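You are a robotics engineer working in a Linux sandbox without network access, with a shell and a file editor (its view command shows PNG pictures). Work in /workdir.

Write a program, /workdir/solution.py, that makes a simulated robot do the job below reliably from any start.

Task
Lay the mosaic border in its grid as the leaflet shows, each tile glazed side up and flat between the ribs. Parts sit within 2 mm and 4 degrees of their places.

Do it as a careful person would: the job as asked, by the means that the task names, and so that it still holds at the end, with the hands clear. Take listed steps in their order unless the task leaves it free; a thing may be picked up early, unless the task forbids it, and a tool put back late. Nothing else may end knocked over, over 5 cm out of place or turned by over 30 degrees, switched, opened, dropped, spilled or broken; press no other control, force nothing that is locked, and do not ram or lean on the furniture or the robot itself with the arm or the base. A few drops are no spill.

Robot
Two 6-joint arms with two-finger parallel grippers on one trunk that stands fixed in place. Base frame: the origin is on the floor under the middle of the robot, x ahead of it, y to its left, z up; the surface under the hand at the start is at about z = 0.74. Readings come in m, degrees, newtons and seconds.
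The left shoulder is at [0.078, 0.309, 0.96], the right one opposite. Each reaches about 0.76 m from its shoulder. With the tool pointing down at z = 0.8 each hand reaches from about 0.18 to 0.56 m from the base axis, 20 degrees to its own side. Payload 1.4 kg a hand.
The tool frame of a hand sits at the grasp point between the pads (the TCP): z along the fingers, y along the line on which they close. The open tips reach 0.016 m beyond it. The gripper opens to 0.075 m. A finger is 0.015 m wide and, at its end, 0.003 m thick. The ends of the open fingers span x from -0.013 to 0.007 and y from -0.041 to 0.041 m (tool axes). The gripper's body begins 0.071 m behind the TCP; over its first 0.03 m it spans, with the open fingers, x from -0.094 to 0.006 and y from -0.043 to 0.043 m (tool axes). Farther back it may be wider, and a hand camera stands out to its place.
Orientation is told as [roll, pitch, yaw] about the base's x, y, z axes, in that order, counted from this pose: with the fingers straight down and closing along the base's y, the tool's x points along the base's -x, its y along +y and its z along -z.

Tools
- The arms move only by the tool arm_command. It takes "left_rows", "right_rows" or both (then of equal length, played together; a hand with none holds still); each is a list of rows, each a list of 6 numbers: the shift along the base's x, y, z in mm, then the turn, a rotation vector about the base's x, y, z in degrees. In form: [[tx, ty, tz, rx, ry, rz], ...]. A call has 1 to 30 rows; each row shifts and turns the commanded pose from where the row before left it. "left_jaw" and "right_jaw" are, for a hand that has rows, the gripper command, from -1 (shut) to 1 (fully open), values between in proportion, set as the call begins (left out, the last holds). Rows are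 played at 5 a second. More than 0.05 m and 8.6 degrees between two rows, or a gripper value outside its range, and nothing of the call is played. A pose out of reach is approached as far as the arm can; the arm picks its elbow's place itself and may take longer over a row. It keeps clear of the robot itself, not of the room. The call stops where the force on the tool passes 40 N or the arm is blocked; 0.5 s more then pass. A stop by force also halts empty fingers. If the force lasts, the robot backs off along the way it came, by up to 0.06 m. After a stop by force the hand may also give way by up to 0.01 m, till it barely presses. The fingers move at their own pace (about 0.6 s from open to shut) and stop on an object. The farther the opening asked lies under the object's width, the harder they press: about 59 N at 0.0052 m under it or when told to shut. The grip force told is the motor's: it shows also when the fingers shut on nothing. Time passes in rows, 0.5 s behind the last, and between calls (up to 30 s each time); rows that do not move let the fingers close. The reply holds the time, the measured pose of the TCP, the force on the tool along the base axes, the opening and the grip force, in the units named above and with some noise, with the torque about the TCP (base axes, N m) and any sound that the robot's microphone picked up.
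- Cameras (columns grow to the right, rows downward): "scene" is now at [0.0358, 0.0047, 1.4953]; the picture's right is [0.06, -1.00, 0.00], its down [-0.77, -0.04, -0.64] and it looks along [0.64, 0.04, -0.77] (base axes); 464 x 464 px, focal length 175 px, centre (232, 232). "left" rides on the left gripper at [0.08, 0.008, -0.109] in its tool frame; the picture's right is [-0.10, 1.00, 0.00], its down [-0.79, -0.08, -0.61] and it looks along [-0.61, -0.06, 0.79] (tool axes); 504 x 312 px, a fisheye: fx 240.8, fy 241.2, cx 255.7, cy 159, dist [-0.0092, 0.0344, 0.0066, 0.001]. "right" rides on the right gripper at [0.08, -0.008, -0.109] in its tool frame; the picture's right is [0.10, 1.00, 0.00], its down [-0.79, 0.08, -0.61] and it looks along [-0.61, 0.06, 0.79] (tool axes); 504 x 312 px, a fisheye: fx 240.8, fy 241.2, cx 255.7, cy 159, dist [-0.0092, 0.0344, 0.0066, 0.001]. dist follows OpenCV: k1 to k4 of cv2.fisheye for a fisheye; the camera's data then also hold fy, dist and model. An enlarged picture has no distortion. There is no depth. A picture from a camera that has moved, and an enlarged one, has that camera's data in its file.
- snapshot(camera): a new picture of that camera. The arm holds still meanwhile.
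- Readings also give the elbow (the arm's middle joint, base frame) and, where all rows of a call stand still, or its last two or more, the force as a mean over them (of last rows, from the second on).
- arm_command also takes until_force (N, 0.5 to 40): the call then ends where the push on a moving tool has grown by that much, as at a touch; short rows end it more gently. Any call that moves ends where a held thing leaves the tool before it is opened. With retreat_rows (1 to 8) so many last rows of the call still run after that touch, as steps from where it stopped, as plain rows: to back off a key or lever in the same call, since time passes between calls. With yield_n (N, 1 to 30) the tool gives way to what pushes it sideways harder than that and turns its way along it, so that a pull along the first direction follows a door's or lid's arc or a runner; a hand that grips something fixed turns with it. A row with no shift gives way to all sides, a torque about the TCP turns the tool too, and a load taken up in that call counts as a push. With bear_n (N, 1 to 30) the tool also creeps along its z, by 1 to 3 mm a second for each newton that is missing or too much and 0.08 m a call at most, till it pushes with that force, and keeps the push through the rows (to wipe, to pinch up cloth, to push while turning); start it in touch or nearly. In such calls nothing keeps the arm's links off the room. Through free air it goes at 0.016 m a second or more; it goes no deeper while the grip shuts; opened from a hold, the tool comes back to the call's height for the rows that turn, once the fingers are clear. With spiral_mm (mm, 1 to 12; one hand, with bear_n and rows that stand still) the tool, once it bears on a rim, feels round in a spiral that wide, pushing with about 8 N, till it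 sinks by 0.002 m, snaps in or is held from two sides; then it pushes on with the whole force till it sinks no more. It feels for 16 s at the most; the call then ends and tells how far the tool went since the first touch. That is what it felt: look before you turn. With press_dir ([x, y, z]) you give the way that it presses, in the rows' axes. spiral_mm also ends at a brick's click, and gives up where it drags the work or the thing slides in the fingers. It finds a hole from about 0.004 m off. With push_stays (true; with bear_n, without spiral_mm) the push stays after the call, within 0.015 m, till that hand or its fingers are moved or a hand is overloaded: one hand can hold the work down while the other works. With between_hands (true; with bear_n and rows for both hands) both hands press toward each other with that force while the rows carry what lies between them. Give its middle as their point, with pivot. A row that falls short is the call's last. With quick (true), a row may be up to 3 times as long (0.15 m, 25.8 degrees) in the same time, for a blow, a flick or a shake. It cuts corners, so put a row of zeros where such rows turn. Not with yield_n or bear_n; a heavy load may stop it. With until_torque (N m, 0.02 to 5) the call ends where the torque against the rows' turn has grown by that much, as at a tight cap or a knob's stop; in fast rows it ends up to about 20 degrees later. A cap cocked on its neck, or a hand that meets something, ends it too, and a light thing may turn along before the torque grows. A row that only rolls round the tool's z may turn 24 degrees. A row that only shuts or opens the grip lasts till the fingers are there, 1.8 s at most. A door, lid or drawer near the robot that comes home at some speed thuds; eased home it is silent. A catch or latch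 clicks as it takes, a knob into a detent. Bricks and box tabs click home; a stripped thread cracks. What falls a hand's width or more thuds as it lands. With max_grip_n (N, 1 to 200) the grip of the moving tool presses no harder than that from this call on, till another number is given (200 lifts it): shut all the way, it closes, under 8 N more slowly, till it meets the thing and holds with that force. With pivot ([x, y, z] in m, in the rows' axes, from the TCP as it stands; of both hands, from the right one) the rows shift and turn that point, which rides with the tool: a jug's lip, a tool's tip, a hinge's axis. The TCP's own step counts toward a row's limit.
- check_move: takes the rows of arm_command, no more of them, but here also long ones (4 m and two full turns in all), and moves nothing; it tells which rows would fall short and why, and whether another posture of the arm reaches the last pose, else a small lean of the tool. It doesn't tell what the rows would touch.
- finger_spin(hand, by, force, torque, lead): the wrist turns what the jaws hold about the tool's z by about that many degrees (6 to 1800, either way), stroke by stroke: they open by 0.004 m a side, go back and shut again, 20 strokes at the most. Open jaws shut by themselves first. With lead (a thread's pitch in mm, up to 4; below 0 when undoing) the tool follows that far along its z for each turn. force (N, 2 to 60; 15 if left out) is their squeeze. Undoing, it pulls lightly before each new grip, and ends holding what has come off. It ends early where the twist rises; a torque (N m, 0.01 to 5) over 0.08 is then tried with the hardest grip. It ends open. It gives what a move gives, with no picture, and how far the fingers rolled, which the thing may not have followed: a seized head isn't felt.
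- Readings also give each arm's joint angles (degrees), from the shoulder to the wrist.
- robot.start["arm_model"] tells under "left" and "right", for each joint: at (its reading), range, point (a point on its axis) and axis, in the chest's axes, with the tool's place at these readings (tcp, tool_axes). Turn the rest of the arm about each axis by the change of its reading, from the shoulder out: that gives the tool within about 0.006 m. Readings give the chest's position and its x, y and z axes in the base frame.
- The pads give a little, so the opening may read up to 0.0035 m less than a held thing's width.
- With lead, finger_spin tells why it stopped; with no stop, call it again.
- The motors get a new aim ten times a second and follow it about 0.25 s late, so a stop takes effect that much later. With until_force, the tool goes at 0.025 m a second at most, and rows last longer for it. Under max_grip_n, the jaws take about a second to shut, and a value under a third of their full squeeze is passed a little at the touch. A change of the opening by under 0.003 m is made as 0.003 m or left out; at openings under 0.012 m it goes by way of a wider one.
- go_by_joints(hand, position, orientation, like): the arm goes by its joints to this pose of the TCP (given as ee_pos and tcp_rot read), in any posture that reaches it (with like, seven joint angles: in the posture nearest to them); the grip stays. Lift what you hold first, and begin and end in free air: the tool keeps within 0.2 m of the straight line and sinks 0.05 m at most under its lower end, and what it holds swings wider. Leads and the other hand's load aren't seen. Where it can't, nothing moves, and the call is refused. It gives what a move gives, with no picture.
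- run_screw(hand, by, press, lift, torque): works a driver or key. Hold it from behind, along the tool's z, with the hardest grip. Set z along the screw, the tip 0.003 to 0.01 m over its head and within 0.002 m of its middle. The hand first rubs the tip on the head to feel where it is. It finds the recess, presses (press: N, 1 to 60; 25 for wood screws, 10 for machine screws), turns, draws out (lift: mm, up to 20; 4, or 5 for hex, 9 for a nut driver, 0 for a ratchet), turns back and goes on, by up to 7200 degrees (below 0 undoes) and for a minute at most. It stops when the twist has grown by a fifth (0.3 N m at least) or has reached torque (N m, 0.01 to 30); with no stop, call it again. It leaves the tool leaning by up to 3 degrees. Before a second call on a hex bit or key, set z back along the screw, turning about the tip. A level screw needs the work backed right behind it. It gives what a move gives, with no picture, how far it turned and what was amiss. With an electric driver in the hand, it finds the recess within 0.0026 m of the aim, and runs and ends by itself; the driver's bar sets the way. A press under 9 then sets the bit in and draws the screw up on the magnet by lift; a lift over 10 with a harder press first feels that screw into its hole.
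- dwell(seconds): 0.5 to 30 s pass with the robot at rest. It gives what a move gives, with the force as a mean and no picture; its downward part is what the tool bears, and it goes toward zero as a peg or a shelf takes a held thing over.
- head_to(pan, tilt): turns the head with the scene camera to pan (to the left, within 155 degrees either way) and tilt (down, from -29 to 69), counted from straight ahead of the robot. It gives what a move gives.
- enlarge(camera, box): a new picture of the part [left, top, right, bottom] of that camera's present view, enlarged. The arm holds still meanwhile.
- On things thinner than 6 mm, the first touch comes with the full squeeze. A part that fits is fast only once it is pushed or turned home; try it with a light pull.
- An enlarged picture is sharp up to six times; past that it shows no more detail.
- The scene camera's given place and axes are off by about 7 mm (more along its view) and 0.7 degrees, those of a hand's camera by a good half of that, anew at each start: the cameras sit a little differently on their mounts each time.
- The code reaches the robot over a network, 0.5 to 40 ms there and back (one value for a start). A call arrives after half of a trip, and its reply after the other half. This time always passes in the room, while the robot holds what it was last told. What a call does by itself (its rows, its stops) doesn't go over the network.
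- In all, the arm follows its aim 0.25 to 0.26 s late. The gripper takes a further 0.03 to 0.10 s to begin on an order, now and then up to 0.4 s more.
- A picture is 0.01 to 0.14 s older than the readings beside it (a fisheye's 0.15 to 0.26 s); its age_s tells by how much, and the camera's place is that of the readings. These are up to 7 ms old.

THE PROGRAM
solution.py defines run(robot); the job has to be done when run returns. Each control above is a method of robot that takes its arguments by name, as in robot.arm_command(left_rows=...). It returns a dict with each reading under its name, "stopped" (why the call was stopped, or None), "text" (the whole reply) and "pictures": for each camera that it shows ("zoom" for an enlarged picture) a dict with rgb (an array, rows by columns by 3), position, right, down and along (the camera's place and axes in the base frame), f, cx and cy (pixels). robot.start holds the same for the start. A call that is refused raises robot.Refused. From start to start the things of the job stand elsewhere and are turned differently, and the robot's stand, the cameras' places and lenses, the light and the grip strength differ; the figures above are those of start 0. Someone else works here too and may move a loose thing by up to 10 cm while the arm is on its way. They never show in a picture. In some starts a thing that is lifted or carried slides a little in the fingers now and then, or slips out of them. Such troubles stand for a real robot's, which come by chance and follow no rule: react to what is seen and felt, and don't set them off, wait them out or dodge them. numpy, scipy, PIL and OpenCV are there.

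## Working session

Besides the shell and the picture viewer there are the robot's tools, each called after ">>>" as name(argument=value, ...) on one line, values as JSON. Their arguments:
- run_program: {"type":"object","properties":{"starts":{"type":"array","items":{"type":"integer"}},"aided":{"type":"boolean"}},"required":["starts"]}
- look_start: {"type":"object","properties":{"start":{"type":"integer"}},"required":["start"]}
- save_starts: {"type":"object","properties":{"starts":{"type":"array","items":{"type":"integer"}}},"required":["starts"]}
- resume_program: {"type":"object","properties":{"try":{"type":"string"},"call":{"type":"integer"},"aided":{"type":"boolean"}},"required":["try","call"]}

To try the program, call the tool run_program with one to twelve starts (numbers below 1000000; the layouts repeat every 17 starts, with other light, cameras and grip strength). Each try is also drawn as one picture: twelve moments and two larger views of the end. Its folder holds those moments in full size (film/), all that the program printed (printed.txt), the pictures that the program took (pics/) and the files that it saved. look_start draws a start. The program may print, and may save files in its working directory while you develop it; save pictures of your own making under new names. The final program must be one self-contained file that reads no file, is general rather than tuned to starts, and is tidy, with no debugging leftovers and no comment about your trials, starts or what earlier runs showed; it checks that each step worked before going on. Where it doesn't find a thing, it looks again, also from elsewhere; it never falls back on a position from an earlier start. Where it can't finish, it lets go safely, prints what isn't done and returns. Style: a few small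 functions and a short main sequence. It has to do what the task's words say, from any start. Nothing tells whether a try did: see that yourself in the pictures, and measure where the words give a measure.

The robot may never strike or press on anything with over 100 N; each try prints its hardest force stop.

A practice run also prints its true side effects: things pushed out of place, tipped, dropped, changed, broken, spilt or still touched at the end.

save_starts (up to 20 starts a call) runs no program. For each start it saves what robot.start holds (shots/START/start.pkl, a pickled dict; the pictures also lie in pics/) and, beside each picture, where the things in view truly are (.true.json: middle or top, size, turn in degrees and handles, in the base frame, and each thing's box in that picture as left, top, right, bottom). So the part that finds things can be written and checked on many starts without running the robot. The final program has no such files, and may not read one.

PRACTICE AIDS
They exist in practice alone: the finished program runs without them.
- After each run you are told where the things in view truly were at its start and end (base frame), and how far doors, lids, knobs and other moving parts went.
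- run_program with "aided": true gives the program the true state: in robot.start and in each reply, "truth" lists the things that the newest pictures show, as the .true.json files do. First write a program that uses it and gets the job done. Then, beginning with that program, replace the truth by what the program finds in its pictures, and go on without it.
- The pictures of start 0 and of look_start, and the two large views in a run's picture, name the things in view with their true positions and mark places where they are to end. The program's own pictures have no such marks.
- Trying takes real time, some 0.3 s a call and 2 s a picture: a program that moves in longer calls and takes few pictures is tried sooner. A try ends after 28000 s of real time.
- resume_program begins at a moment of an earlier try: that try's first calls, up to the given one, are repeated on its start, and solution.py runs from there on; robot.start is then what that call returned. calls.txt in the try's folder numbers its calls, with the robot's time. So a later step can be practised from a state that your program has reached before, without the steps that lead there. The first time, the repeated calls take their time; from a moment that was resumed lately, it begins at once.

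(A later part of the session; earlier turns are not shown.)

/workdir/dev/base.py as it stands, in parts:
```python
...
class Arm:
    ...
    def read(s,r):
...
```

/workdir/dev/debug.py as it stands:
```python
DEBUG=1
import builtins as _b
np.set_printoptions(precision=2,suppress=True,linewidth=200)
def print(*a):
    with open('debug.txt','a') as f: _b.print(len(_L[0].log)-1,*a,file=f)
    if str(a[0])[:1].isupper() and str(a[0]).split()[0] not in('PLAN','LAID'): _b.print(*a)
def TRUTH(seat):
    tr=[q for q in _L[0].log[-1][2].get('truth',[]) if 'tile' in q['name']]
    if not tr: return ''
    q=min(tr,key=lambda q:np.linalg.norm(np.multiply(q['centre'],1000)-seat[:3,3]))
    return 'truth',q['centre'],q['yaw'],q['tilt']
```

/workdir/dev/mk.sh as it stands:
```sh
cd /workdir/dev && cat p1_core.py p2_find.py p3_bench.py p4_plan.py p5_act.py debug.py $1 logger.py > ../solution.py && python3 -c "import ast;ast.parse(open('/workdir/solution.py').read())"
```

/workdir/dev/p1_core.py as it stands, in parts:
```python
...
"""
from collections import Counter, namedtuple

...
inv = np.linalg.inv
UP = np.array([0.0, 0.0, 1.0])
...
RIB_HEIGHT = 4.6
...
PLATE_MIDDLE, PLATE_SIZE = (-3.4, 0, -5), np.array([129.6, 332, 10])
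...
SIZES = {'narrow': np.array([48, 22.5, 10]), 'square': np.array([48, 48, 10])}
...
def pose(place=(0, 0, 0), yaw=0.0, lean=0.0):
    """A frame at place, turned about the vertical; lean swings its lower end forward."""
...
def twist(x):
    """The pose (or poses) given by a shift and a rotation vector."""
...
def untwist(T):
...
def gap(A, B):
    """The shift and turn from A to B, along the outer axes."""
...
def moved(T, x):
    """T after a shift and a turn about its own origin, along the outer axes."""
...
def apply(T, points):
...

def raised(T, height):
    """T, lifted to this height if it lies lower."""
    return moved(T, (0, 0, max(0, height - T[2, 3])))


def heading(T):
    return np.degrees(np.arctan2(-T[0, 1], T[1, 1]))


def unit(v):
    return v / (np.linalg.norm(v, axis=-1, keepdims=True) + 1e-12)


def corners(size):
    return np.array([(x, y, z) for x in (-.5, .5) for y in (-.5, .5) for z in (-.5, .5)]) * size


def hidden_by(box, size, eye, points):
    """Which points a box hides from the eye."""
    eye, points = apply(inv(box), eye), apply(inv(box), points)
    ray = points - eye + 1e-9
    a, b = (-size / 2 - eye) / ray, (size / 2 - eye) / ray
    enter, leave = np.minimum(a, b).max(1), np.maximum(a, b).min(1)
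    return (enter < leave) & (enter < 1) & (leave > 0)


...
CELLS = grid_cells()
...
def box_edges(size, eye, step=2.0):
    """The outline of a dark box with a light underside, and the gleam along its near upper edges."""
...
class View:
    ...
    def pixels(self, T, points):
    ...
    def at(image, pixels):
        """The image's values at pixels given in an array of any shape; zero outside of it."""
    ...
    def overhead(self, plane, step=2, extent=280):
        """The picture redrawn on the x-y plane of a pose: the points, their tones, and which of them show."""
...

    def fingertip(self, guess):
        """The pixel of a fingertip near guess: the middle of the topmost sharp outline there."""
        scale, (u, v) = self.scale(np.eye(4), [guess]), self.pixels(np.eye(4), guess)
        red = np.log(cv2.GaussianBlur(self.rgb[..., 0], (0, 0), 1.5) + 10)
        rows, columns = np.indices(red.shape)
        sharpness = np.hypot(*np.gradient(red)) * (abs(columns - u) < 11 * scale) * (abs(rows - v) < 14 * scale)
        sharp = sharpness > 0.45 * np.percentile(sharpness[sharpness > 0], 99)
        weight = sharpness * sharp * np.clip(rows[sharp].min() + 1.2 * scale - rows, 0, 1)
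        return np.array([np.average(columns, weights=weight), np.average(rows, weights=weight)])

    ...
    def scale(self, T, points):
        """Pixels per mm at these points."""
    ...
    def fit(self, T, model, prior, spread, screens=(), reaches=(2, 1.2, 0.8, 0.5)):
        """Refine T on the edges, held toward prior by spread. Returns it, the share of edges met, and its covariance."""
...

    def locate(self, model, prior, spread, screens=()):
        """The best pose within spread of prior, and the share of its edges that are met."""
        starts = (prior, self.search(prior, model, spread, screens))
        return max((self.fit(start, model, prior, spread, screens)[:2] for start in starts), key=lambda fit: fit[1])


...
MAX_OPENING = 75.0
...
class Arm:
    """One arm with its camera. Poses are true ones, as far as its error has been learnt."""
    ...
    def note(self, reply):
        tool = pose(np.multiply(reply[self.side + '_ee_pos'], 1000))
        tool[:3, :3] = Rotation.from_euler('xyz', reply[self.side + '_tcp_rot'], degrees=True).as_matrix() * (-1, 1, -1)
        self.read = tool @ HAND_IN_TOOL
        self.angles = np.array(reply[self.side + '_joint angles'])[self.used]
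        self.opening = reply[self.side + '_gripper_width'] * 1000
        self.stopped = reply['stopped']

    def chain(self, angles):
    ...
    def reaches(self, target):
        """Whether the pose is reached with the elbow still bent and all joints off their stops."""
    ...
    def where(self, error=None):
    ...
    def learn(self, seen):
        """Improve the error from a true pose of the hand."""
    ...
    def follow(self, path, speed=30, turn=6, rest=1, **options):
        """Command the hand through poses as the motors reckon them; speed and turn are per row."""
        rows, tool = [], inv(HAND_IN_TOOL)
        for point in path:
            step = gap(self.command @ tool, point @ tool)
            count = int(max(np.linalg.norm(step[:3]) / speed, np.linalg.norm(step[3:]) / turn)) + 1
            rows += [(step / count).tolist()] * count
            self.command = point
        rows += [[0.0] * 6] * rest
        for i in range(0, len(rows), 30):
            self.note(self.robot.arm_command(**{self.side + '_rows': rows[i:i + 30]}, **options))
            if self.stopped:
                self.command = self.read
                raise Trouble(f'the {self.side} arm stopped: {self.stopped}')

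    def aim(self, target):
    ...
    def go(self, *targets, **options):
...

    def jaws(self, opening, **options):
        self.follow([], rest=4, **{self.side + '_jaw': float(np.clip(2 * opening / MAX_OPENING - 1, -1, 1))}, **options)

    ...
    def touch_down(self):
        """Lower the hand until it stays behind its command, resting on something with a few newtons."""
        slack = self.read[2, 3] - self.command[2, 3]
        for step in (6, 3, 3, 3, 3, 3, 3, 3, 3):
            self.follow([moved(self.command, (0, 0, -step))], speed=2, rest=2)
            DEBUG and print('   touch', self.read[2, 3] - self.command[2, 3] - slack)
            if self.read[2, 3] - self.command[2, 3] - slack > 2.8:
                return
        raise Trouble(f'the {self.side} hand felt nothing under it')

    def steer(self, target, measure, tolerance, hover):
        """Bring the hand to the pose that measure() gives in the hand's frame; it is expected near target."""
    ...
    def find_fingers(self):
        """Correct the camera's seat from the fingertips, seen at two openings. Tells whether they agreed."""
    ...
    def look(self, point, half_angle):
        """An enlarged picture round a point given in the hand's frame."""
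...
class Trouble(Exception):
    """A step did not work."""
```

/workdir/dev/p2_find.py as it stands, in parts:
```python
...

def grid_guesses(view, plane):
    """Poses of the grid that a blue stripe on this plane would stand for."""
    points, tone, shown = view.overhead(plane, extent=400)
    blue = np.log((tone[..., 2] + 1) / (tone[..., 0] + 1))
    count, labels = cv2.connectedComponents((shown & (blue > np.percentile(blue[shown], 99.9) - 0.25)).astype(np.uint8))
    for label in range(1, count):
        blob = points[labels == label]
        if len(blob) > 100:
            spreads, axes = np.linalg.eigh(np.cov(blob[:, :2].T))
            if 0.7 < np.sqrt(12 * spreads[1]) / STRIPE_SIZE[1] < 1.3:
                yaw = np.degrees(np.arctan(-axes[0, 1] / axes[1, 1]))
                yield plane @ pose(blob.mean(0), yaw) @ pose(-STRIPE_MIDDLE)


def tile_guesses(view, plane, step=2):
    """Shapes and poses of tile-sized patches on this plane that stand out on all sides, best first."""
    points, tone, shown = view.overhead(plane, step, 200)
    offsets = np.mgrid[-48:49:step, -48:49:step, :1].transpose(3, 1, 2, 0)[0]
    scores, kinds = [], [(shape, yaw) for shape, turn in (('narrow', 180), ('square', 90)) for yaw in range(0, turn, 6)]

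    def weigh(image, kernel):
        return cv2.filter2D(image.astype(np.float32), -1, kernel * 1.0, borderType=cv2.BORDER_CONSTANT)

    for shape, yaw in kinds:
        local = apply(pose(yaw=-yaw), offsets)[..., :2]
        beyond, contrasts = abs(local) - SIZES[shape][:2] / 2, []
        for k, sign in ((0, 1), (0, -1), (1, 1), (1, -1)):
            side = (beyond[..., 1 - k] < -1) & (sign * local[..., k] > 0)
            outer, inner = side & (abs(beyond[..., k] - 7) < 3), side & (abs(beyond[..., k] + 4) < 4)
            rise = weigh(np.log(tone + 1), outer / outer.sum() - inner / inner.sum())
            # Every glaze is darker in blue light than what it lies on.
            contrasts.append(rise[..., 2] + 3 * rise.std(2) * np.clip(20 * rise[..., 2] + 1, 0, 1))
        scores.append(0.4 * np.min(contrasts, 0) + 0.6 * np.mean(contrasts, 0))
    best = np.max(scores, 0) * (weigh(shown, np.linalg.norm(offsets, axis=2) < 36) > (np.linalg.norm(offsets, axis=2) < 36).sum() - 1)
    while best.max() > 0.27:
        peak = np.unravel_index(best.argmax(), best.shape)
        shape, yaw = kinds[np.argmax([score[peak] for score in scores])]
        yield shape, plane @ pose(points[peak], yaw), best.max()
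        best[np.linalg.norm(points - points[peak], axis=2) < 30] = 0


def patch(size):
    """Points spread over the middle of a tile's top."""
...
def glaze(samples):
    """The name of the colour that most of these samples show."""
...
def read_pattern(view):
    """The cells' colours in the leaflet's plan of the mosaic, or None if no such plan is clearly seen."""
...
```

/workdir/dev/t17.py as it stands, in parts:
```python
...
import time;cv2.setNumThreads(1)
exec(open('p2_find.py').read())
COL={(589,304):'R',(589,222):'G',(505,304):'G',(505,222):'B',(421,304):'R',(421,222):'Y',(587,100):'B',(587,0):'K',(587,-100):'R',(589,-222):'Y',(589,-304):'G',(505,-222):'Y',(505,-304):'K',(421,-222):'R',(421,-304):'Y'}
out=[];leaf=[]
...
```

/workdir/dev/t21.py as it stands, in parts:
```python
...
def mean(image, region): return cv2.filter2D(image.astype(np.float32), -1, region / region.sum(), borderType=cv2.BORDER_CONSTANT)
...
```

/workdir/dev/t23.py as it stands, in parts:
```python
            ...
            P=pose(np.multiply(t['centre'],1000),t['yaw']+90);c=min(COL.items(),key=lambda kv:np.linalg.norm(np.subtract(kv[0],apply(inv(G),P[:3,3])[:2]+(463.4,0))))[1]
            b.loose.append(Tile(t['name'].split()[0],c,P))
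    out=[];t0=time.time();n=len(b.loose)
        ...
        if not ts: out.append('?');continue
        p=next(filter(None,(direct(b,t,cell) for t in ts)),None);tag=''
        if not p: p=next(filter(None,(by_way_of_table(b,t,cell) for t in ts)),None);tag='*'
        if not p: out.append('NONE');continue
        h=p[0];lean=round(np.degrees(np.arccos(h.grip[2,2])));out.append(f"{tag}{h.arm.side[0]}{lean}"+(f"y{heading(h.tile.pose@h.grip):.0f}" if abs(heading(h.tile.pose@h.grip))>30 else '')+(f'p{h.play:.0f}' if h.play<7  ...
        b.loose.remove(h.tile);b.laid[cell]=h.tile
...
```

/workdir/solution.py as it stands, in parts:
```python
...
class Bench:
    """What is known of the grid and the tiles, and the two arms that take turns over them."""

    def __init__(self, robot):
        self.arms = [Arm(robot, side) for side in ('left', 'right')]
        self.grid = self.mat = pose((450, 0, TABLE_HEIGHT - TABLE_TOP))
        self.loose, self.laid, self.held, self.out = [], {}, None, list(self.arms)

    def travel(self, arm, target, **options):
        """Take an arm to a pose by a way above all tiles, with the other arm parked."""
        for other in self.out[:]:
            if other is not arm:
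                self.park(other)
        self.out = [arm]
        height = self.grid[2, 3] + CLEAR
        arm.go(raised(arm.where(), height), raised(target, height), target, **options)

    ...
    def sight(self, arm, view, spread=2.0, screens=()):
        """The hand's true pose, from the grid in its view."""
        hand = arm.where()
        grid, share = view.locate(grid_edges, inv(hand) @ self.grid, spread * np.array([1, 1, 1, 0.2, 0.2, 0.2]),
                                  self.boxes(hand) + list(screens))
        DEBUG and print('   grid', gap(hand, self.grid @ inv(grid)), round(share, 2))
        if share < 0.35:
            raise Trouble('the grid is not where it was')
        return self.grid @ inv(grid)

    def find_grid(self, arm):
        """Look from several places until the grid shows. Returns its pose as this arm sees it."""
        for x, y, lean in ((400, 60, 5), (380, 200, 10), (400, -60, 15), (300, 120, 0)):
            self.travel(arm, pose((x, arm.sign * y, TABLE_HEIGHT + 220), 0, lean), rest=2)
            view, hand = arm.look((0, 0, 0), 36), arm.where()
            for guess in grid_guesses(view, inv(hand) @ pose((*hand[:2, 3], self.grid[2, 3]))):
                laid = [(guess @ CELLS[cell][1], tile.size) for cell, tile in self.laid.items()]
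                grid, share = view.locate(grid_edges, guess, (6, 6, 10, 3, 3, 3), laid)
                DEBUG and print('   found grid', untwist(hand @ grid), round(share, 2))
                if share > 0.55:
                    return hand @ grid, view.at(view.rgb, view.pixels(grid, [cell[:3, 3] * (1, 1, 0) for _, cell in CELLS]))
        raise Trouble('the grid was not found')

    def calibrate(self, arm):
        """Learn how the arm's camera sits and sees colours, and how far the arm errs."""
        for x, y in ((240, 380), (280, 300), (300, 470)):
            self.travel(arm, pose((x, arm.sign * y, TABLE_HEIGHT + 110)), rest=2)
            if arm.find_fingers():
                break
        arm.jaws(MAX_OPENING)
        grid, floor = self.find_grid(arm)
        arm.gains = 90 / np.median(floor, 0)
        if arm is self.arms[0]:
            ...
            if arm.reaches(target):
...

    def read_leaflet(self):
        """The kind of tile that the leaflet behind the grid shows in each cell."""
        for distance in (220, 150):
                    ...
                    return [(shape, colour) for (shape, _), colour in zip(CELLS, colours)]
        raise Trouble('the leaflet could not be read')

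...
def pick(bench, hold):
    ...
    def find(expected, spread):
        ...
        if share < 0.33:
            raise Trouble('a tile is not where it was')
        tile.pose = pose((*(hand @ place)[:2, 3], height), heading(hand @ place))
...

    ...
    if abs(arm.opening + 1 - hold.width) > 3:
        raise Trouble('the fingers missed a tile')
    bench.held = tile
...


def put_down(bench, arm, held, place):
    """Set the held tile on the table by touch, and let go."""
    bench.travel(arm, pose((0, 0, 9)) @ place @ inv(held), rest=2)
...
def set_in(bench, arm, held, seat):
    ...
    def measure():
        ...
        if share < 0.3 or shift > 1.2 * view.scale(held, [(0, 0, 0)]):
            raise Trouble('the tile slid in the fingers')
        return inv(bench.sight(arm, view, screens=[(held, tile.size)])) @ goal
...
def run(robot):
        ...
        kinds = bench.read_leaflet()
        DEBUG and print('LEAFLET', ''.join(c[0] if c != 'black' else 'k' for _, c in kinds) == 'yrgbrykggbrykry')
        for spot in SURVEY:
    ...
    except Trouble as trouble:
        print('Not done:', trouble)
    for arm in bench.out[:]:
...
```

```bash
cd /workdir/dev && mkdir -p old && cp p*.py old/ && python3 - <<'E'
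s=open('p1_core.py').read()
s=s.replace('''def raised(T, height):
    """T, lifted to this height if it lies lower."""
    return moved(T, (0, 0, max(0, height - T[2, 3])))


def heading(T):
    return np.degrees(np.arctan2(-T[0, 1], T[1, 1]))
''','''def heading(T):
    return np.degrees(np.arctan2(-T[0, 1], T[1, 1]))


def slant(T):
    return np.degrees(np.arccos(min(1, T[2, 2])))


def level(T, height=None):
    """T made level, and put at this height if one is given."""
    return pose((*T[:2, 3], T[2, 3] if height is None else height), heading(T))


def apart(A, B):
    return np.linalg.norm(A[:2, 3] - B[:2, 3])
''')
s=s.replace('''def hidden_by(''','''def clearance(points, boxes):
    """The least distance from any of the points to any of the boxes."""
    return min(np.linalg.norm(np.maximum(abs(apply(inv(box), points)) - size / 2, 0), axis=1).min() for box, size in boxes)


def hidden_by(''')
s=s.replace('''    def locate(self, model, prior, spread, screens=()):
        """The best pose within spread of prior, and the share of its edges that are met."""
        starts = (prior, self.search(prior, model, spread, screens))
''','''    def locate(self, model, prior, spread, screens=(), guesses=()):
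        """The best pose within spread of prior, and the share of its edges that are met."""
        starts = (prior, self.search(prior, model, spread, screens), *guesses)
''')
s=s.replace("        self.stopped = reply['stopped']\n","")
s=s.replace('''            self.note(self.robot.arm_command(**{self.side + '_rows': rows[i:i + 30]}, **options))
            if self.stopped:
                self.command = self.read
                raise Trouble(f'the {self.side} arm stopped: {self.stopped}')
''','''            reply = self.robot.arm_command(**{self.side + '_rows': rows[i:i + 30]}, **options)
            self.note(reply)
            if reply['stopped'] or 'out of reach' in reply['text']:
                self.command = self.read
                raise Trouble(reply['stopped'] or f'the {self.side} arm fell short')
''')
s=s.replace('''    def jaws(self''','''    def shift(self, step, **options):
        self.follow([moved(self.command, step)], **options)

    def jaws(self''')
s=s.replace("self.follow([moved(self.command, (0, 0, -step))], speed=2, rest=2)","self.shift((0, 0, -step), speed=2, rest=2)")
s=s.replace('''    def fingertip(self, guess):''','''    def colours(self, T, points):
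        return self.at(self.rgb, self.pixels(T, points))

    def fingertip(self, guess):''')
open('p1_core.py','w').write(s)

s=open('p2_find.py').read()
s=s.replace('''def tile_guesses(view, plane, step=2):
    """Shapes and poses of tile-sized patches on this plane that stand out on all sides, best first."""
    points, tone, shown = view.overhead(plane, step, 200)
''','''def tile_guesses(view, plane, step=2):
    """Shapes and poses of tile-sized patches on this plane that stand out on all sides, and how clearly, best first."""
    points, tone, shown = view.overhead(plane, step, 200)
    tone = np.log(tone + 1)
    coloured = cv2.blur(tone[..., :2].max(2) - tone[..., 2], (7, 7)) > VIVID
''')
s=s.replace('''            rise = weigh(np.log(tone + 1), outer / outer.sum() - inner / inner.sum())
            # Every glaze is darker in blue light than what it lies on.
            contrasts.append(rise[..., 2] + 3 * rise.std(2) * np.clip(20 * rise[..., 2] + 1, 0, 1))
''','''            rise = weigh(tone, outer / outer.sum() - inner / inner.sum())
            # A glaze is vivid, or else darker than what lies round it.
            contrasts.append((abs(rise[..., 2]) + 3 * rise.std(2)) * np.where(coloured | (rise.mean(2) > 0), 1, -1))
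''')
s=s.replace('''    best = np.max(scores, 0) * (weigh(shown, np.linalg.norm(offsets, axis=2) < 36) > (np.linalg.norm(offsets, axis=2) < 36).sum() - 1)
''','''    best = np.max(scores, 0) * (cv2.distanceTransform(shown.astype(np.uint8), cv2.DIST_L2, 5) * step > 36)
''')
s=s.replace("def grid_guesses","VIVID=0.3\ndef grid_guesses")
open('p2_find.py','w').write(s)
E
cat > p3_bench.py <<'E'


# ---------------------------------------------------------------- the bench

TABLE_HEIGHT = 740.0
MAT_TOP, TABLE_TOP = -10.0, -19.0  # heights over the cells' floor
ROUND_THE_GRID = [(-40, 260), (40, 260), (120, 260), (120, 80), (120, -80), (120, -260), (40, -260), (-40, -260)]
EVERYWHERE = [(x, y) for x in range(-180, 151, 55) for y in range(-400, 401, 160)]


class Tile:
    def __init__(self, kind, place, clarity=1.0):
        self.kind, self.size, self.pose, self.clarity = kind, SIZES[kind[0]], place, clarity
        self.stray = False  # it lies aslant, on the grid or on another tile

    def edges(self, eye):
        return box_edges(self.size, eye)


class Bench:
    """What is known of the grid and the tiles, and the two arms that take turns over them."""

    def __init__(self, robot):
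        self.arms = [Arm(robot, side) for side in ('left', 'right')]
        self.out = list(self.arms)  # the arms that are not parked
        self.grid = self.mat = pose((450, 0, TABLE_HEIGHT - TABLE_TOP))
        self.grid_moved = False
        self.loose, self.laid, self.held = [], {}, None  # a held tile's pose is in the hand's frame

    def seat(self, cell):
        return self.grid @ CELLS[cell][1]

    def boxes(self, hand=np.eye(4)):
        """The loose and the laid tiles as boxes, in a hand's frame."""
        tiles = [(tile.pose, tile.size) for tile in self.loose]
        tiles += [(self.seat(cell), tile.size) for cell, tile in self.laid.items()]
        return [(inv(hand) @ place, size) for place, size in tiles]

    def obstacles(self, but=None):
        plate = self.grid @ pose(PLATE_MIDDLE + UP * RIB_HEIGHT / 2), PLATE_SIZE + UP * RIB_HEIGHT
        return [plate] + [box for box in self.boxes() if but is None or apart(box[0], but.pose) > 0]

    def rise(self, arm):
        """Lift a hand clear of all tiles; a tile is carried low. Returns that height."""
        height = self.grid[2, 3] + (25 if self.held and not self.held.stray else 40)
        if arm.where()[2, 3] < height - 3:
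            arm.shift(UP * (height - arm.where()[2, 3]), speed=12)
        return height

    def park(self, arm):
        self.rise(arm)
        arm.go(pose((260, arm.sign * 430, TABLE_HEIGHT + 160)))
        self.out.remove(arm)

    def travel(self, arm, target, **options):
        """Take an arm to a pose by a way above all tiles, with the other arm parked."""
        for other in [other for other in self.out if other is not arm]:
            self.park(other)
        self.out = [arm]
        arm.go(moved(target, UP * max(0, self.rise(arm) - target[2, 3])), target, **options)

    def reach(self, spot, distance, leans=range(0, 41, 5), yaws=(0, 35)):
        """The arm and pose that point at a spot from this distance with least lean and turn; or None."""
        ways = [(lean + yaw / 2 + 12 * (arm not in self.out), arm, pose(spot, -arm.sign * yaw, lean) @ pose(UP * distance))
                for lean in leans for yaw in yaws for arm in self.arms]
        return next(((arm, target) for _, arm, target in sorted(ways, key=lambda way: way[0]) if arm.reaches(target)), None)

    def look_at(self, spot, distance=143, half_angle=30, **options):
        """Look at a spot past the open fingers. Returns the arm and its view."""
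        way = self.reach(spot, distance, **options)
        if way is None:
            return None, None
        arm, target = way
        self.travel(arm, target @ pose((-9, 0, 0)), rest=2)
        if arm.opening < 70:
            arm.jaws(MAX_OPENING)
        return arm, arm.look((0, 0, -distance), half_angle)

    def sight(self, arm, view, spread=2.0, screens=()):
        """The hand's true pose, from the grid in its view."""
        hand = arm.where()
        grid, share = view.locate(grid_edges, inv(hand) @ self.grid, spread * np.array([1, 1, 1, 0.2, 0.2, 0.2]),
                                  self.boxes(hand) + list(screens))
        DEBUG and print('   grid', gap(hand, self.grid @ inv(grid)), round(share, 2))
        if share < 0.4:
            self.grid_moved = True
            raise Trouble('the grid is not where it was')
        return self.grid @ inv(grid)

    def find_grid(self, arm):
        """Look from several places until the grid shows. Returns its pose in the hand's frame, and that view."""
        for x, y, lean in ((400, 60, 5), (380, 200, 10), (400, -60, 15), (320, 120, 0)):
            self.travel(arm, pose((x, arm.sign * y, TABLE_HEIGHT + 220), 0, lean), rest=2)
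            arm.jaws(MAX_OPENING)
            view, hand = arm.look((0, 0, 0), 36), arm.where()
            for guess in grid_guesses(view, inv(hand) @ level(hand, self.grid[2, 3])):
                laid = [(guess @ CELLS[cell][1], tile.size) for cell, tile in self.laid.items()]
                grid, share = view.locate(grid_edges, guess, (6, 6, 10, 3, 3, 3), laid)
                DEBUG and print('   found grid', untwist(hand @ grid), round(share, 2))
                if share > 0.55:
                    return grid, view
        raise Trouble('the grid was not found')

    def follow_grid(self):
        """Find the grid anew after it has been moved."""
        arm = self.out[0]
        grid, _ = self.find_grid(arm)
        self.grid, self.grid_moved = level(arm.where() @ grid, self.grid[2, 3]), False

    def calibrate(self, arm):
        """Learn how the arm's camera sits and sees colours, and how far the arm errs."""
        for x, y in ((240, 380), (280, 300), (300, 470)):
            self.travel(arm, pose((x, arm.sign * y, TABLE_HEIGHT + 110)), rest=2)
            if arm.find_fingers():
                break
        grid, view = self.find_grid(arm)
        arm.gains = 90 / np.median(view.colours(grid, [cell[:3, 3] * (1, 1, 0) for _, cell in CELLS]), 0)
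        if arm is self.arms[0]:
            self.grid = self.mat = level(arm.where() @ grid, self.grid[2, 3])
        arm.learn(self.grid @ inv(grid))
        for x, y, z, yaw, lean in ((-25, 130, 110, -20, 10), (-25, 20, 70, 10, 30), (5, 120, 50, 0, 15)):
            target = self.grid @ pose((x, arm.sign * y, z), arm.sign * yaw, lean)
            if arm.reaches(target):
                self.travel(arm, target, rest=2)
                arm.learn(self.sight(arm, arm.look((-10, 0, 0), 30), 4))

    def read_leaflet(self):
        """The kind of tile that the leaflet behind the grid shows in each cell."""
        for distance in (220, 150):
            for y in (-60, 60, -180, 180):
                arm, view = self.look_at(apply(self.mat, (240, y, 50)), distance, 34, leans=range(45, 70, 5))
                colours = arm and read_pattern(view)
                if colours:
                    return [(shape, colour) for (shape, _), colour in zip(CELLS, colours)]
        raise Trouble('the leaflet could not be read')

    def scan(self, spot, **options):
        """Look at a spot on the mat's plane. Gives what look like tiles there, and the view with its hand's pose."""
        arm, view = self.look_at(apply(self.mat, (*spot, MAT_TOP)), **options)
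        if arm:
            hand = arm.where()
            for shape, guess, clarity in tile_guesses(view, inv(hand) @ self.mat @ pose((*spot, MAT_TOP + 5))):
                if apply(inv(self.mat) @ hand, guess[:3, 3])[0] < 200:
                    yield Tile((shape, glaze(view.colours(guess, patch(SIZES[shape])))), hand @ guess, clarity), view, hand

    def survey(self):
        """Note the tiles that lie round the grid."""
        for spot in ROUND_THE_GRID:
            for tile, view, hand in self.scan(spot):
                rivals = [other for other in self.loose if apart(other.pose, tile.pose) < 34]
                if all(other.clarity < tile.clarity for other in rivals):
                    place, share = view.locate(tile.edges, inv(hand) @ tile.pose, (4, 4, 1.5, 0.3, 0.3, 6))
                    DEBUG and print('   scan', tile.kind, untwist(hand @ place)[[0, 1, 2, 5]], round(tile.clarity, 2), round(share, 2))
                    if share > 0.45:
                        tile.pose = level(hand @ place)
                        self.loose = [other for other in self.loose if other not in rivals] + [tile]

    def inspect(self, tile, eye):
        """Look closely at a tile that was glimpsed from eye and may lie on anything. Tells whether it is there."""
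        ray = (eye - tile.pose[:3, 3]) / (eye[2] - tile.pose[2, 3])
        arm, view = self.look_at(tile.pose[:3, 3] + 5 * ray, 65, 26)
        if arm is None:
            return False
        hand = arm.where()
        fits = [view.locate(tile.edges, inv(hand) @ moved(tile.pose, height * ray), (4, 4, 3, 6, 6, 5)) for height in (-9, 0, 10, 18)]
        place, share = max(fits, key=lambda fit: fit[1])
        tile.pose = hand @ place
        shadow = apply(tile.pose, patch(tile.size) * (1.6, 1.9, 0))
        tile.stray = slant(tile.pose) > 4 or clearance(shadow, [(box, size + 60 * UP) for box, size in self.obstacles()]) == 0
        DEBUG and print('INSPECT', tile.kind, untwist(tile.pose), [round(float(f[1]), 2) for f in fits], tile.stray, TRUTH(tile.pose))
        if not tile.stray:
            tile.pose = level(tile.pose)
        return share > 0.45

    def missing(self, kinds):
        return Counter(kinds) - Counter(tile.kind for tile in [*self.loose, *self.laid.values()])

    def search(self, kinds):
        """Look round, from the hand outward and then from another side, until all tiles of these kinds are known."""
        near = apply(inv(self.mat), self.out[0].where()[:3, 3])[:2]
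        spots = sorted([near] + EVERYWHERE, key=lambda spot: np.linalg.norm(np.subtract(spot, near) * (2, 1)))
        for spot, yaw in [(spot, yaw) for yaw in (0, 35) for spot in spots]:
            if not self.missing(kinds):
                return
            for tile, view, hand in self.scan(spot, yaws=[yaw]):
                twins = [other.pose for other in self.loose if other.kind[1] == tile.kind[1]]
                twins += [self.seat(cell) for cell, other in self.laid.items() if other.kind[1] == tile.kind[1]]
                new = all(apart(twin, tile.pose) > 16 for twin in twins)
                DEBUG and print('   glimpse', tile.kind, untwist(tile.pose)[[0, 1, 5]], round(tile.clarity, 2), new)
                if new and tile.kind in self.missing(kinds) and self.inspect(tile, apply(hand, view.eye)):
                    self.loose.append(tile)
E
cat > p4_plan.py <<'E'


# ---------------------------------------------------------------- planning

Hold = namedtuple('Hold', 'arm tile grip width play')  # grip: the hand's pose in the tile's frame
LAYING_LEAN, FETCHING_LEAN = 25, 40


def finger_points(width, play):
    """Points of the room that the fingers' ends need to open and shut round a tile."""
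    return np.array([(x, side * (width / 2 + y), z) for side in (-1, 1) for z in (0, 7, 14)
                     for x in np.linspace(0, 11 + z, 4) for y in np.linspace(1, play + 3.5 + 0.3 * z, 3)])


def holds(bench, tile, most_lean):
    """The ways to take a tile clear of its neighbours, easiest first. The fingertips reach its underside if they can."""
    obstacles = bench.obstacles(but=tile)
    ways = product((7, 5, 3.5) if tile.stray else (10,), (7, 4), (0, 90, 180, 270), range(5, most_lean + 1, 5))
    for depth, play, turn, lean in sorted(ways, key=lambda way: way[3] - 5 * way[0] - 4 * way[1]
                                          + abs(heading(tile.pose @ pose(yaw=way[2]))) / 4):
        width, grip = tile.size[0 if turn % 180 else 1], pose(yaw=turn) @ pose((0.17 * lean - 7, 0, 5 - depth), 0, lean)
        hand = tile.pose @ grip
        upright = abs(heading(hand)) < 110 and slant(hand) < most_lean + 3
        if upright and clearance(apply(hand, finger_points(width, play)), obstacles) > 1.3:
            yield from (Hold(arm, tile, grip, width, play) for arm in bench.arms if arm.reaches(hand))


def direct(bench, tile, cell):
    """A hold with which one arm lays the tile in its cell with little lean, or None."""
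    for hold in holds(bench, tile, LAYING_LEAN):
        if hold.width == tile.size[1] and hold.arm.reaches(bench.seat(cell) @ pose(yaw=-heading(hold.grip)) @ hold.grip):
            return hold
    return None


def table_places(bench, arm, grip):
    """Free places on the bare table, in front of the mat, where the arm can set down a tile held like this."""
    x, z = apply(bench.mat, (-124, 0, TABLE_TOP + 5))[[0, 2]]
    for y, yaw in product((60, -25, 145, -110, 230, -195), (0, -45, 45)):
        place = pose((x, arm.sign * y, z), yaw - heading(grip))
        free = clearance([place[:3, 3]], [(box, size + 60 * UP) for box, size in bench.obstacles()]) > 50
        if free and arm.reaches(place @ grip):
            yield place


def by_way_of_table(bench, tile, cell=None):
    """A hold and a place on the table for the tile, from where it can go straight to the cell if one is given; or None."""
    for hold in holds(bench, tile, FETCHING_LEAN):
        for place in table_places(bench, hold.arm, hold.grip):
            if cell is None or direct(bench, Tile(tile.kind, place), cell):
                return hold, place
    return None


def way_out(bench, tile):
    """A step by which a tile that can't be gripped may be slid to where it can, or None."""
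    for length, angle in product((12, 25, 40), range(0, 360, 45)):
        step = apply(pose(yaw=angle), (-length, 0, 0))
        shifted = Tile(tile.kind, moved(tile.pose, step))
        shifted.stray, others = tile.stray, [other for other in bench.loose if other is not tile]
        bench.loose, known = others, bench.loose
        free = tile.stray or clearance(apply(shifted.pose, patch(tile.size) * (1.7, 2.1, 0)), bench.obstacles()) > 0
        found = free and any(holds(bench, shifted, FETCHING_LEAN - 5))
        bench.loose = known
        if found:
            return step
    return None
E
cat > p5_act.py <<'E'


# ---------------------------------------------------------------- handling tiles
# A tile is struck off the loose ones while it is handled, so that a step
# which fails leaves it missing, to be looked for afresh.

RELEASE = pose((0, 0, 11))  # the fingertips stay above the laid tiles


def pick(bench, hold):
    """Grip a tile; unless it is a stray, with the fingertips resting beside it, which fixes its height in the hand."""
    arm, tile, above = hold.arm, hold.tile, pose((0, 0, 0 if hold.tile.stray else 3))
    bench.loose.remove(tile)

    def find(expected, spread):
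        view = arm.look(expected[:3, 3], 22)
        place, share = view.locate(tile.edges, expected, spread, bench.boxes(arm.where()))
        DEBUG and print('   tile', untwist(inv(expected) @ place), round(share, 2), 'tips', round(inv(place)[2, 3] + 5, 1), glaze(view.colours(place, patch(tile.size))))
        if share < 0.33:
            raise Trouble('a tile is not where it was')
        return place

    def measure():
        place = find(inv(arm.where()) @ tile.pose, (3, 3, 2, 0.4, 0.4, 3))
        tile.pose = arm.where() @ place if tile.stray else level(arm.where() @ place, tile.pose[2, 3])
        return place @ above @ hold.grip

    bench.travel(arm, moved(tile.pose @ hold.grip, 33 * UP))
    arm.jaws(hold.width + 2 * hold.play)
    arm.steer(tile.pose @ above @ hold.grip, measure, (3, hold.play / 2.5, 1.2 if tile.stray else 2, 1.5, 1.5, 1.5), 20)
    if not tile.stray:
        arm.touch_down()
        tile.pose = level(tile.pose, arm.where()[2, 3] + 5)
    arm.jaws(0)
    DEBUG and print('   width', round(arm.opening, 1), 'height', round(arm.where()[2, 3] - bench.mat[2, 3], 1))
    if abs(arm.opening + 1 - hold.width) > 2.5:
        raise Trouble('the fingers missed a tile')
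    along = apply(hold.grip @ inv(arm.where()), tile.pose[:3, 3]) * abs(pose(yaw=heading(hold.grip))[:3, 0]).round()
    bench.held, tile.pose = tile, inv(hold.grip) @ pose(along)
    if not tile.stray:
        tile.pose = find(inv(arm.where()) @ level(arm.where() @ tile.pose, arm.where()[2, 3] + 5), (2, 2, 0.02, 0.05, 0.05, 1))


def put_down(bench, arm, place):
    """Set the held tile on the table by touch, and let go."""
    tile = bench.held
    bench.travel(arm, moved(place @ inv(tile.pose), 9 * UP), rest=2)
    arm.touch_down()
    DEBUG and print('   table', round(arm.where()[2, 3] - bench.mat[2, 3], 1))
    arm.jaws(arm.opening + 12)
    bench.loose.append(Tile(tile.kind, level(arm.where() @ tile.pose)))
    bench.held = None


def set_in(bench, arm, cell):
    """Bring the held tile square over its cell, guided by the ribs, and let go of it just above them."""
    tile, shifts = bench.held, [np.zeros(6)]
    goal = bench.seat(cell) @ RELEASE @ pose(yaw=90 * round(heading(tile.pose) / 90))

    def measure():
        view = arm.look(tile.pose[:3, 3] + (-8, 0, 0), 30)
        now, share = view.locate(tile.edges, tile.pose, (2, 2, 2, 2, 2, 2))
        slid = abs(view.pixels(now, corners(tile.size)) - view.pixels(tile.pose, corners(tile.size))).mean(0).max()
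        DEBUG and print('   held', untwist(inv(tile.pose) @ now), round(share, 2), round(slid / view.scale(now, [(0, 0, 0)]), 2))
        if share < 0.35 or slid > 0.9 * view.scale(now, [(0, 0, 0)]):
            raise Trouble('the tile slid in the fingers')
        shifts.append(untwist(inv(tile.pose) @ view.fit(now, tile.edges, tile.pose, (2, 2, 0.02, 0.05, 0.05, 1))[0]))
        held = tile.pose @ twist(np.mean(shifts, 0))
        return inv(bench.sight(arm, view, screens=[(held, tile.size)])) @ goal @ inv(held)

    bench.travel(arm, moved(goal @ inv(tile.pose), 18 * UP))
    arm.steer(goal @ inv(tile.pose), measure, (0.5, 0.5, 0.8, 1, 1, 0.6), 10)
    arm.jaws(arm.opening + 5)
    bench.loose.append(Tile(tile.kind, bench.seat(cell)))
    bench.held = None


def drag(bench, top, step):
    """Press the shut fingertips on a tile's top and slide it by a step."""
    way = bench.reach(top, 0, range(5, FETCHING_LEAN + 1, 5), (0, 25, 50))
    if way is None:
        raise Trouble('a tile is out of reach')
    arm, target = way
    bench.travel(arm, moved(target, 25 * UP))
    arm.jaws(0)
    arm.go(moved(target, 7 * UP), speed=6, rest=2)
    arm.touch_down()
    arm.shift(step, speed=max(1.5, np.linalg.norm(step) / 10), rest=2)
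    DEBUG and print('DRAG', step, gap(target, arm.where())[:3])


def lie(bench, tile, cell):
    """The shift and turn of a tile from its seat in the cell, measured against the ribs."""
    arm, view = bench.look_at(bench.seat(cell)[:3, 3], 40)
    if arm is None:
        raise Trouble('a cell is out of reach')
    hand = bench.sight(arm, view)
    seat, (pitch, roll) = inv(hand) @ bench.seat(cell), np.degrees(RIB_HEIGHT / tile.size[:2])
    on_ribs = [seat @ twist((2 * x, 2 * y, RIB_HEIGHT / 2, roll * y, -pitch * x, 0)) for x, y in ((1, 0), (-1, 0), (0, 1), (0, -1))]
    ribs = inv(hand) @ bench.grid, PLATE_SIZE * (1, 1, 0.6)
    place, share = view.locate(tile.edges, seat, (3, 3, 2, 5, 5, 3), bench.boxes(hand) + [ribs], on_ribs)
    DEBUG and print('LAID', cell, untwist(inv(seat) @ place), round(share, 2), TRUTH(bench.seat(cell)))
    if share < 0.35:
        raise Trouble('a tile is not in its cell')
    return untwist(inv(seat) @ place)


def ease_in(bench, tile, cell):
    """Count a tile as laid if it lies flat in its cell; while it rests on a rib, slide it toward its low side."""
    bench.loose.remove(tile)
    for attempt in range(4):
        miss = lie(bench, tile, cell)
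        if (abs(miss) < (2.3, 1.6, 3.8, 3, 2.8, 2)).all():
            bench.laid[cell] = tile
            return
        off = np.array([miss[0] + 0.5 * miss[2] - 0.3 * miss[4], miss[1] + 0.15 * miss[3], 0])
        step = -bench.grid[:3, :3] @ (off + (3 + attempt) * unit(off))
        drag(bench, apply(bench.seat(cell), miss[:3] + 5 * UP), step)
    raise Trouble('a tile does not go into its cell')


def let_go(bench):
    """Leave the working hand empty: a tile that it still holds goes on the table."""
    arm = bench.out[0]
    if bench.held and arm.opening > 15:
        place = next(table_places(bench, arm, inv(bench.held.pose)), None)
        if place is None:
            raise Trouble('there is no room on the table')
        put_down(bench, arm, place)
    elif arm.opening < 65:
        bench.held = None
        arm.jaws(arm.opening + 8)


# ---------------------------------------------------------------- the job

def advance(bench, cell, kind):
    """Do the next thing that this cell needs."""
    tiles = sorted((tile for tile in bench.loose if tile.kind == kind), key=lambda tile: apart(tile.pose, bench.seat(cell)))
    askew = (heading(inv(bench.grid) @ tiles[0].pose) + 10) % (90 if kind[0] == 'square' else 180) > 20
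    if apart(tiles[0].pose, bench.seat(cell)) < 9 and not askew:
        return ease_in(bench, tiles[0], cell)
    strays = [tile for tile in bench.loose if tile.stray]
    for tile in [] if strays else tiles:
        if hold := direct(bench, tile, cell):
            DEBUG and print('PLAN', cell, kind, 'direct', hold.arm.side, untwist(tile.pose @ hold.grip))
            pick(bench, hold)
            return set_in(bench, hold.arm, cell)
    for tile in strays or tiles:
        if plan := by_way_of_table(bench, tile, None if strays else cell):
            DEBUG and print('PLAN', cell, kind, 'table', plan[0].arm.side, untwist(tile.pose @ plan[0].grip), untwist(plan[0].grip)[2])
            pick(bench, plan[0])
            return put_down(bench, plan[0].arm, plan[1])
    tile = (strays or tiles)[0]
    step = way_out(bench, tile)
    bench.loose.remove(tile)
    if step is not None:
        drag(bench, apply(tile.pose, 5 * UP), step)
    raise Trouble('a tile could not be gripped where it lay')


def lay(bench, cell, kinds):
    """Get a tile of the right kind into the cell, looking afresh after every mishap. Tells whether it is in."""
    upset = False
    for _ in range(20):
        try:
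            if upset:
                let_go(bench)
                if bench.grid_moved:
                    bench.follow_grid()
            if upset or not any(tile.kind == kinds[cell] for tile in bench.loose):
                bench.search(kinds)
            upset = False
            if not any(tile.kind == kinds[cell] for tile in bench.loose):
                return False
            advance(bench, cell, kinds[cell])
            if cell in bench.laid:
                return True
        except Trouble as trouble:
            print(f'Cell {cell + 1}: {trouble}')
            upset = True
    return False


def run(robot):
    bench = Bench(robot)
    try:
        for arm in bench.arms:
            bench.calibrate(arm)
        kinds = bench.read_leaflet()
        DEBUG and print('LEAFLET', ''.join(c[0] if c != 'black' else 'k' for _, c in kinds) == 'yrgbrykggbrykry')
        bench.survey()
        DEBUG and print('TILES', len(bench.loose), bench.missing(kinds))
        bench.search(kinds)
        for cell in range(len(CELLS)):
            if not lay(bench, cell, kinds):
                print('Not done:', cell)
                break
    except Trouble as trouble:
        print('Not done:', trouble)
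    for arm in bench.out[:]:
        bench.park(arm)
E
sed -i 's/^from collections import Counter, namedtuple$/from collections import Counter, namedtuple\nfrom itertools import product/' p1_core.py
sed -i "s/not in('PLAN','LAID')/not in('PLAN','LAID','INSPECT','DRAG','Cell','SABOTAGE')/" debug.py
python3 - <<'E'
s=open('/workdir/dev/t23.py').read()
s=s.replace("Tile(t['name'].split()[0],c,P)","Tile((t['name'].split()[0],c),P)").replace("p=next(filter(None,(direct(b,t,cell) for t in ts)),None);tag=''","p=next(filter(None,(direct(b,t,cell) for t in ts)),None);tag='';p=p and (p,None)").replace("if tag and p[1][1,3] else","if tag and abs(p[1][1,3])!=60 else")
open('/workdir/dev/t23.py','w').write(s)
E
(python3 t23.py > /tmp/plan.txt 2>&1 &) ; python3 t17.py | grep -v -E "grid|leaflet" | cut -c1-260; cat /tmp/plan.txt
```

```text
013_start2Traceback (most recent call last):
  File "/workdir/dev/t17.py", line 20, in <module>
    r=read_leaflet(v);print('  leaflet',[round(float(x[0]),3) for x in r]);leaf+=[(run,x[1]) for x in r[:1]]
      ^^^^^^^^^^^^
NameError: name 'read_leaflet' is not defined
```

```bash
cd /workdir; ls dev; wc -l dev/p*.py dev/debug.py dev/logger.py; cat /tmp/plan.txt | tail -60
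```

```text
Ts7.pkl
base.py
cl.py
cols.pkl
data.py
debug.py
ds.py
e1.py
e10.py
e2.py
e3.py
e4.py
e5.py
e6.py
e7.py
e8.py
e9.py
gfit.py
gridfits.pkl
gridfits2.pkl
gridfits3.pkl
gridfits4.pkl
h.py
kin.py
logger.py
mk.sh
mont.py
nodebug.py
old
ov.py
ovz.py
p1_core.py
p2_find.py
p3_bench.py
p4_plan.py
p5_act.py
st.py
t1.py
t10.py
t11.py
t12.py
t13.py
t14.py
t15.py
t16.py
t17.py
t18.py
t19.py
t2.py
t20.py
t21.py
t22.py
t23.py
t24.py
t3.py
t4.py
t5.py
t6.py
t7.py
t8.py
t9.py
  511 dev/p1_core.py
   80 dev/p2_find.py
  191 dev/p3_bench.py
   67 dev/p4_plan.py
  202 dev/p5_act.py
   11 dev/debug.py
   28 dev/logger.py
 1090 total
0 15 -20 l5 l5 l10 l15 r20 r5 r5 *l20 r25y40 l25 r5 r5 *r35 l25 r15 1
1 15 -20 l10 l5y-75 l10y-39 l15 r20 r5 r5 *l15 r25 l25 r5 r5 *r35 l25 r15 1
2 15 -20 l5 l5 l10 l15 r20 r5 r5 *l20 r25 l25 r5y-33 r5 *r25 l25 r15 1
3 15 80 l5 l5 l5 l5 l15 r20 r10 l25 *r15 l20 *r5 r20 l25 *r35 r20 2
4 15 124 l5 l5 l5 l5 l20 r25 r20 l20y31 *r15 l20 *r5y-44 *r5 l25 *l35 r25 3
5 15 -20 l5 l5y-60 l10 l15 r20 r5y90 r5 *l20 r25 l25 r5 r5 *r25 l25 r15 1
6 15 30 l5 l5 l5 l10y-79 r25 r10 r5 *l15 *r15 l20 r15y-84 r10 *l30 l15 r20 2
7 15 -15 l5 l5 l10 l15 r25y58 r5 r5 *l20 *r15 l25 r5 r5 *r35 l20 r15 2
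8 15 -70 l5 l10y-72 l20 l25 r20 r5 r5 *l20 r20 *l30 r5 r5 r25 *l15 r15 2
9 15 80 l5 l5 l5 l5 l25 r20 r10 l25 *r15 l20 *r5y37 r20 l25 *r35 r25y43 2
10 15 -20 l5 l5 l10 l15y-54 r20 r5 r5 *l25y-47 r25 l25 r5 r5 *r35 l25 r15 1
11 15 130 l5 l5 l5 l5 l20 r25y-58 r20 l15 *r20 l15 l20 *r5 *l25 *l30y-44 r25 3
12 15 -70 l5 l10 l20 l25 r20 r5 r5 *l20 r15 l25 r5 r5 r25 *l15 r15 1
13 15 30 l5 l5 l5 l10 r25 r10 r5p4 *l15 *r15 l20 r15 r10 *l30 l15 r20 2
14 15 80 l5 l5 l5 l5y-54 l20 r20 r10 l25 *r20 l20 *r5 r20 l25 *l35 r20 2
15 15 -70 l5 l10 l20 l25 r20 r5y-73 r5 *l20 r15 *l30 r5 r5 *r25y32 *l15 r15 2
16 15 24 l5 l5 l5 l10y-71 r25 r10 r5 *l15 *r20 l20 r15y32 r10 *l35 l15 r20 2
```

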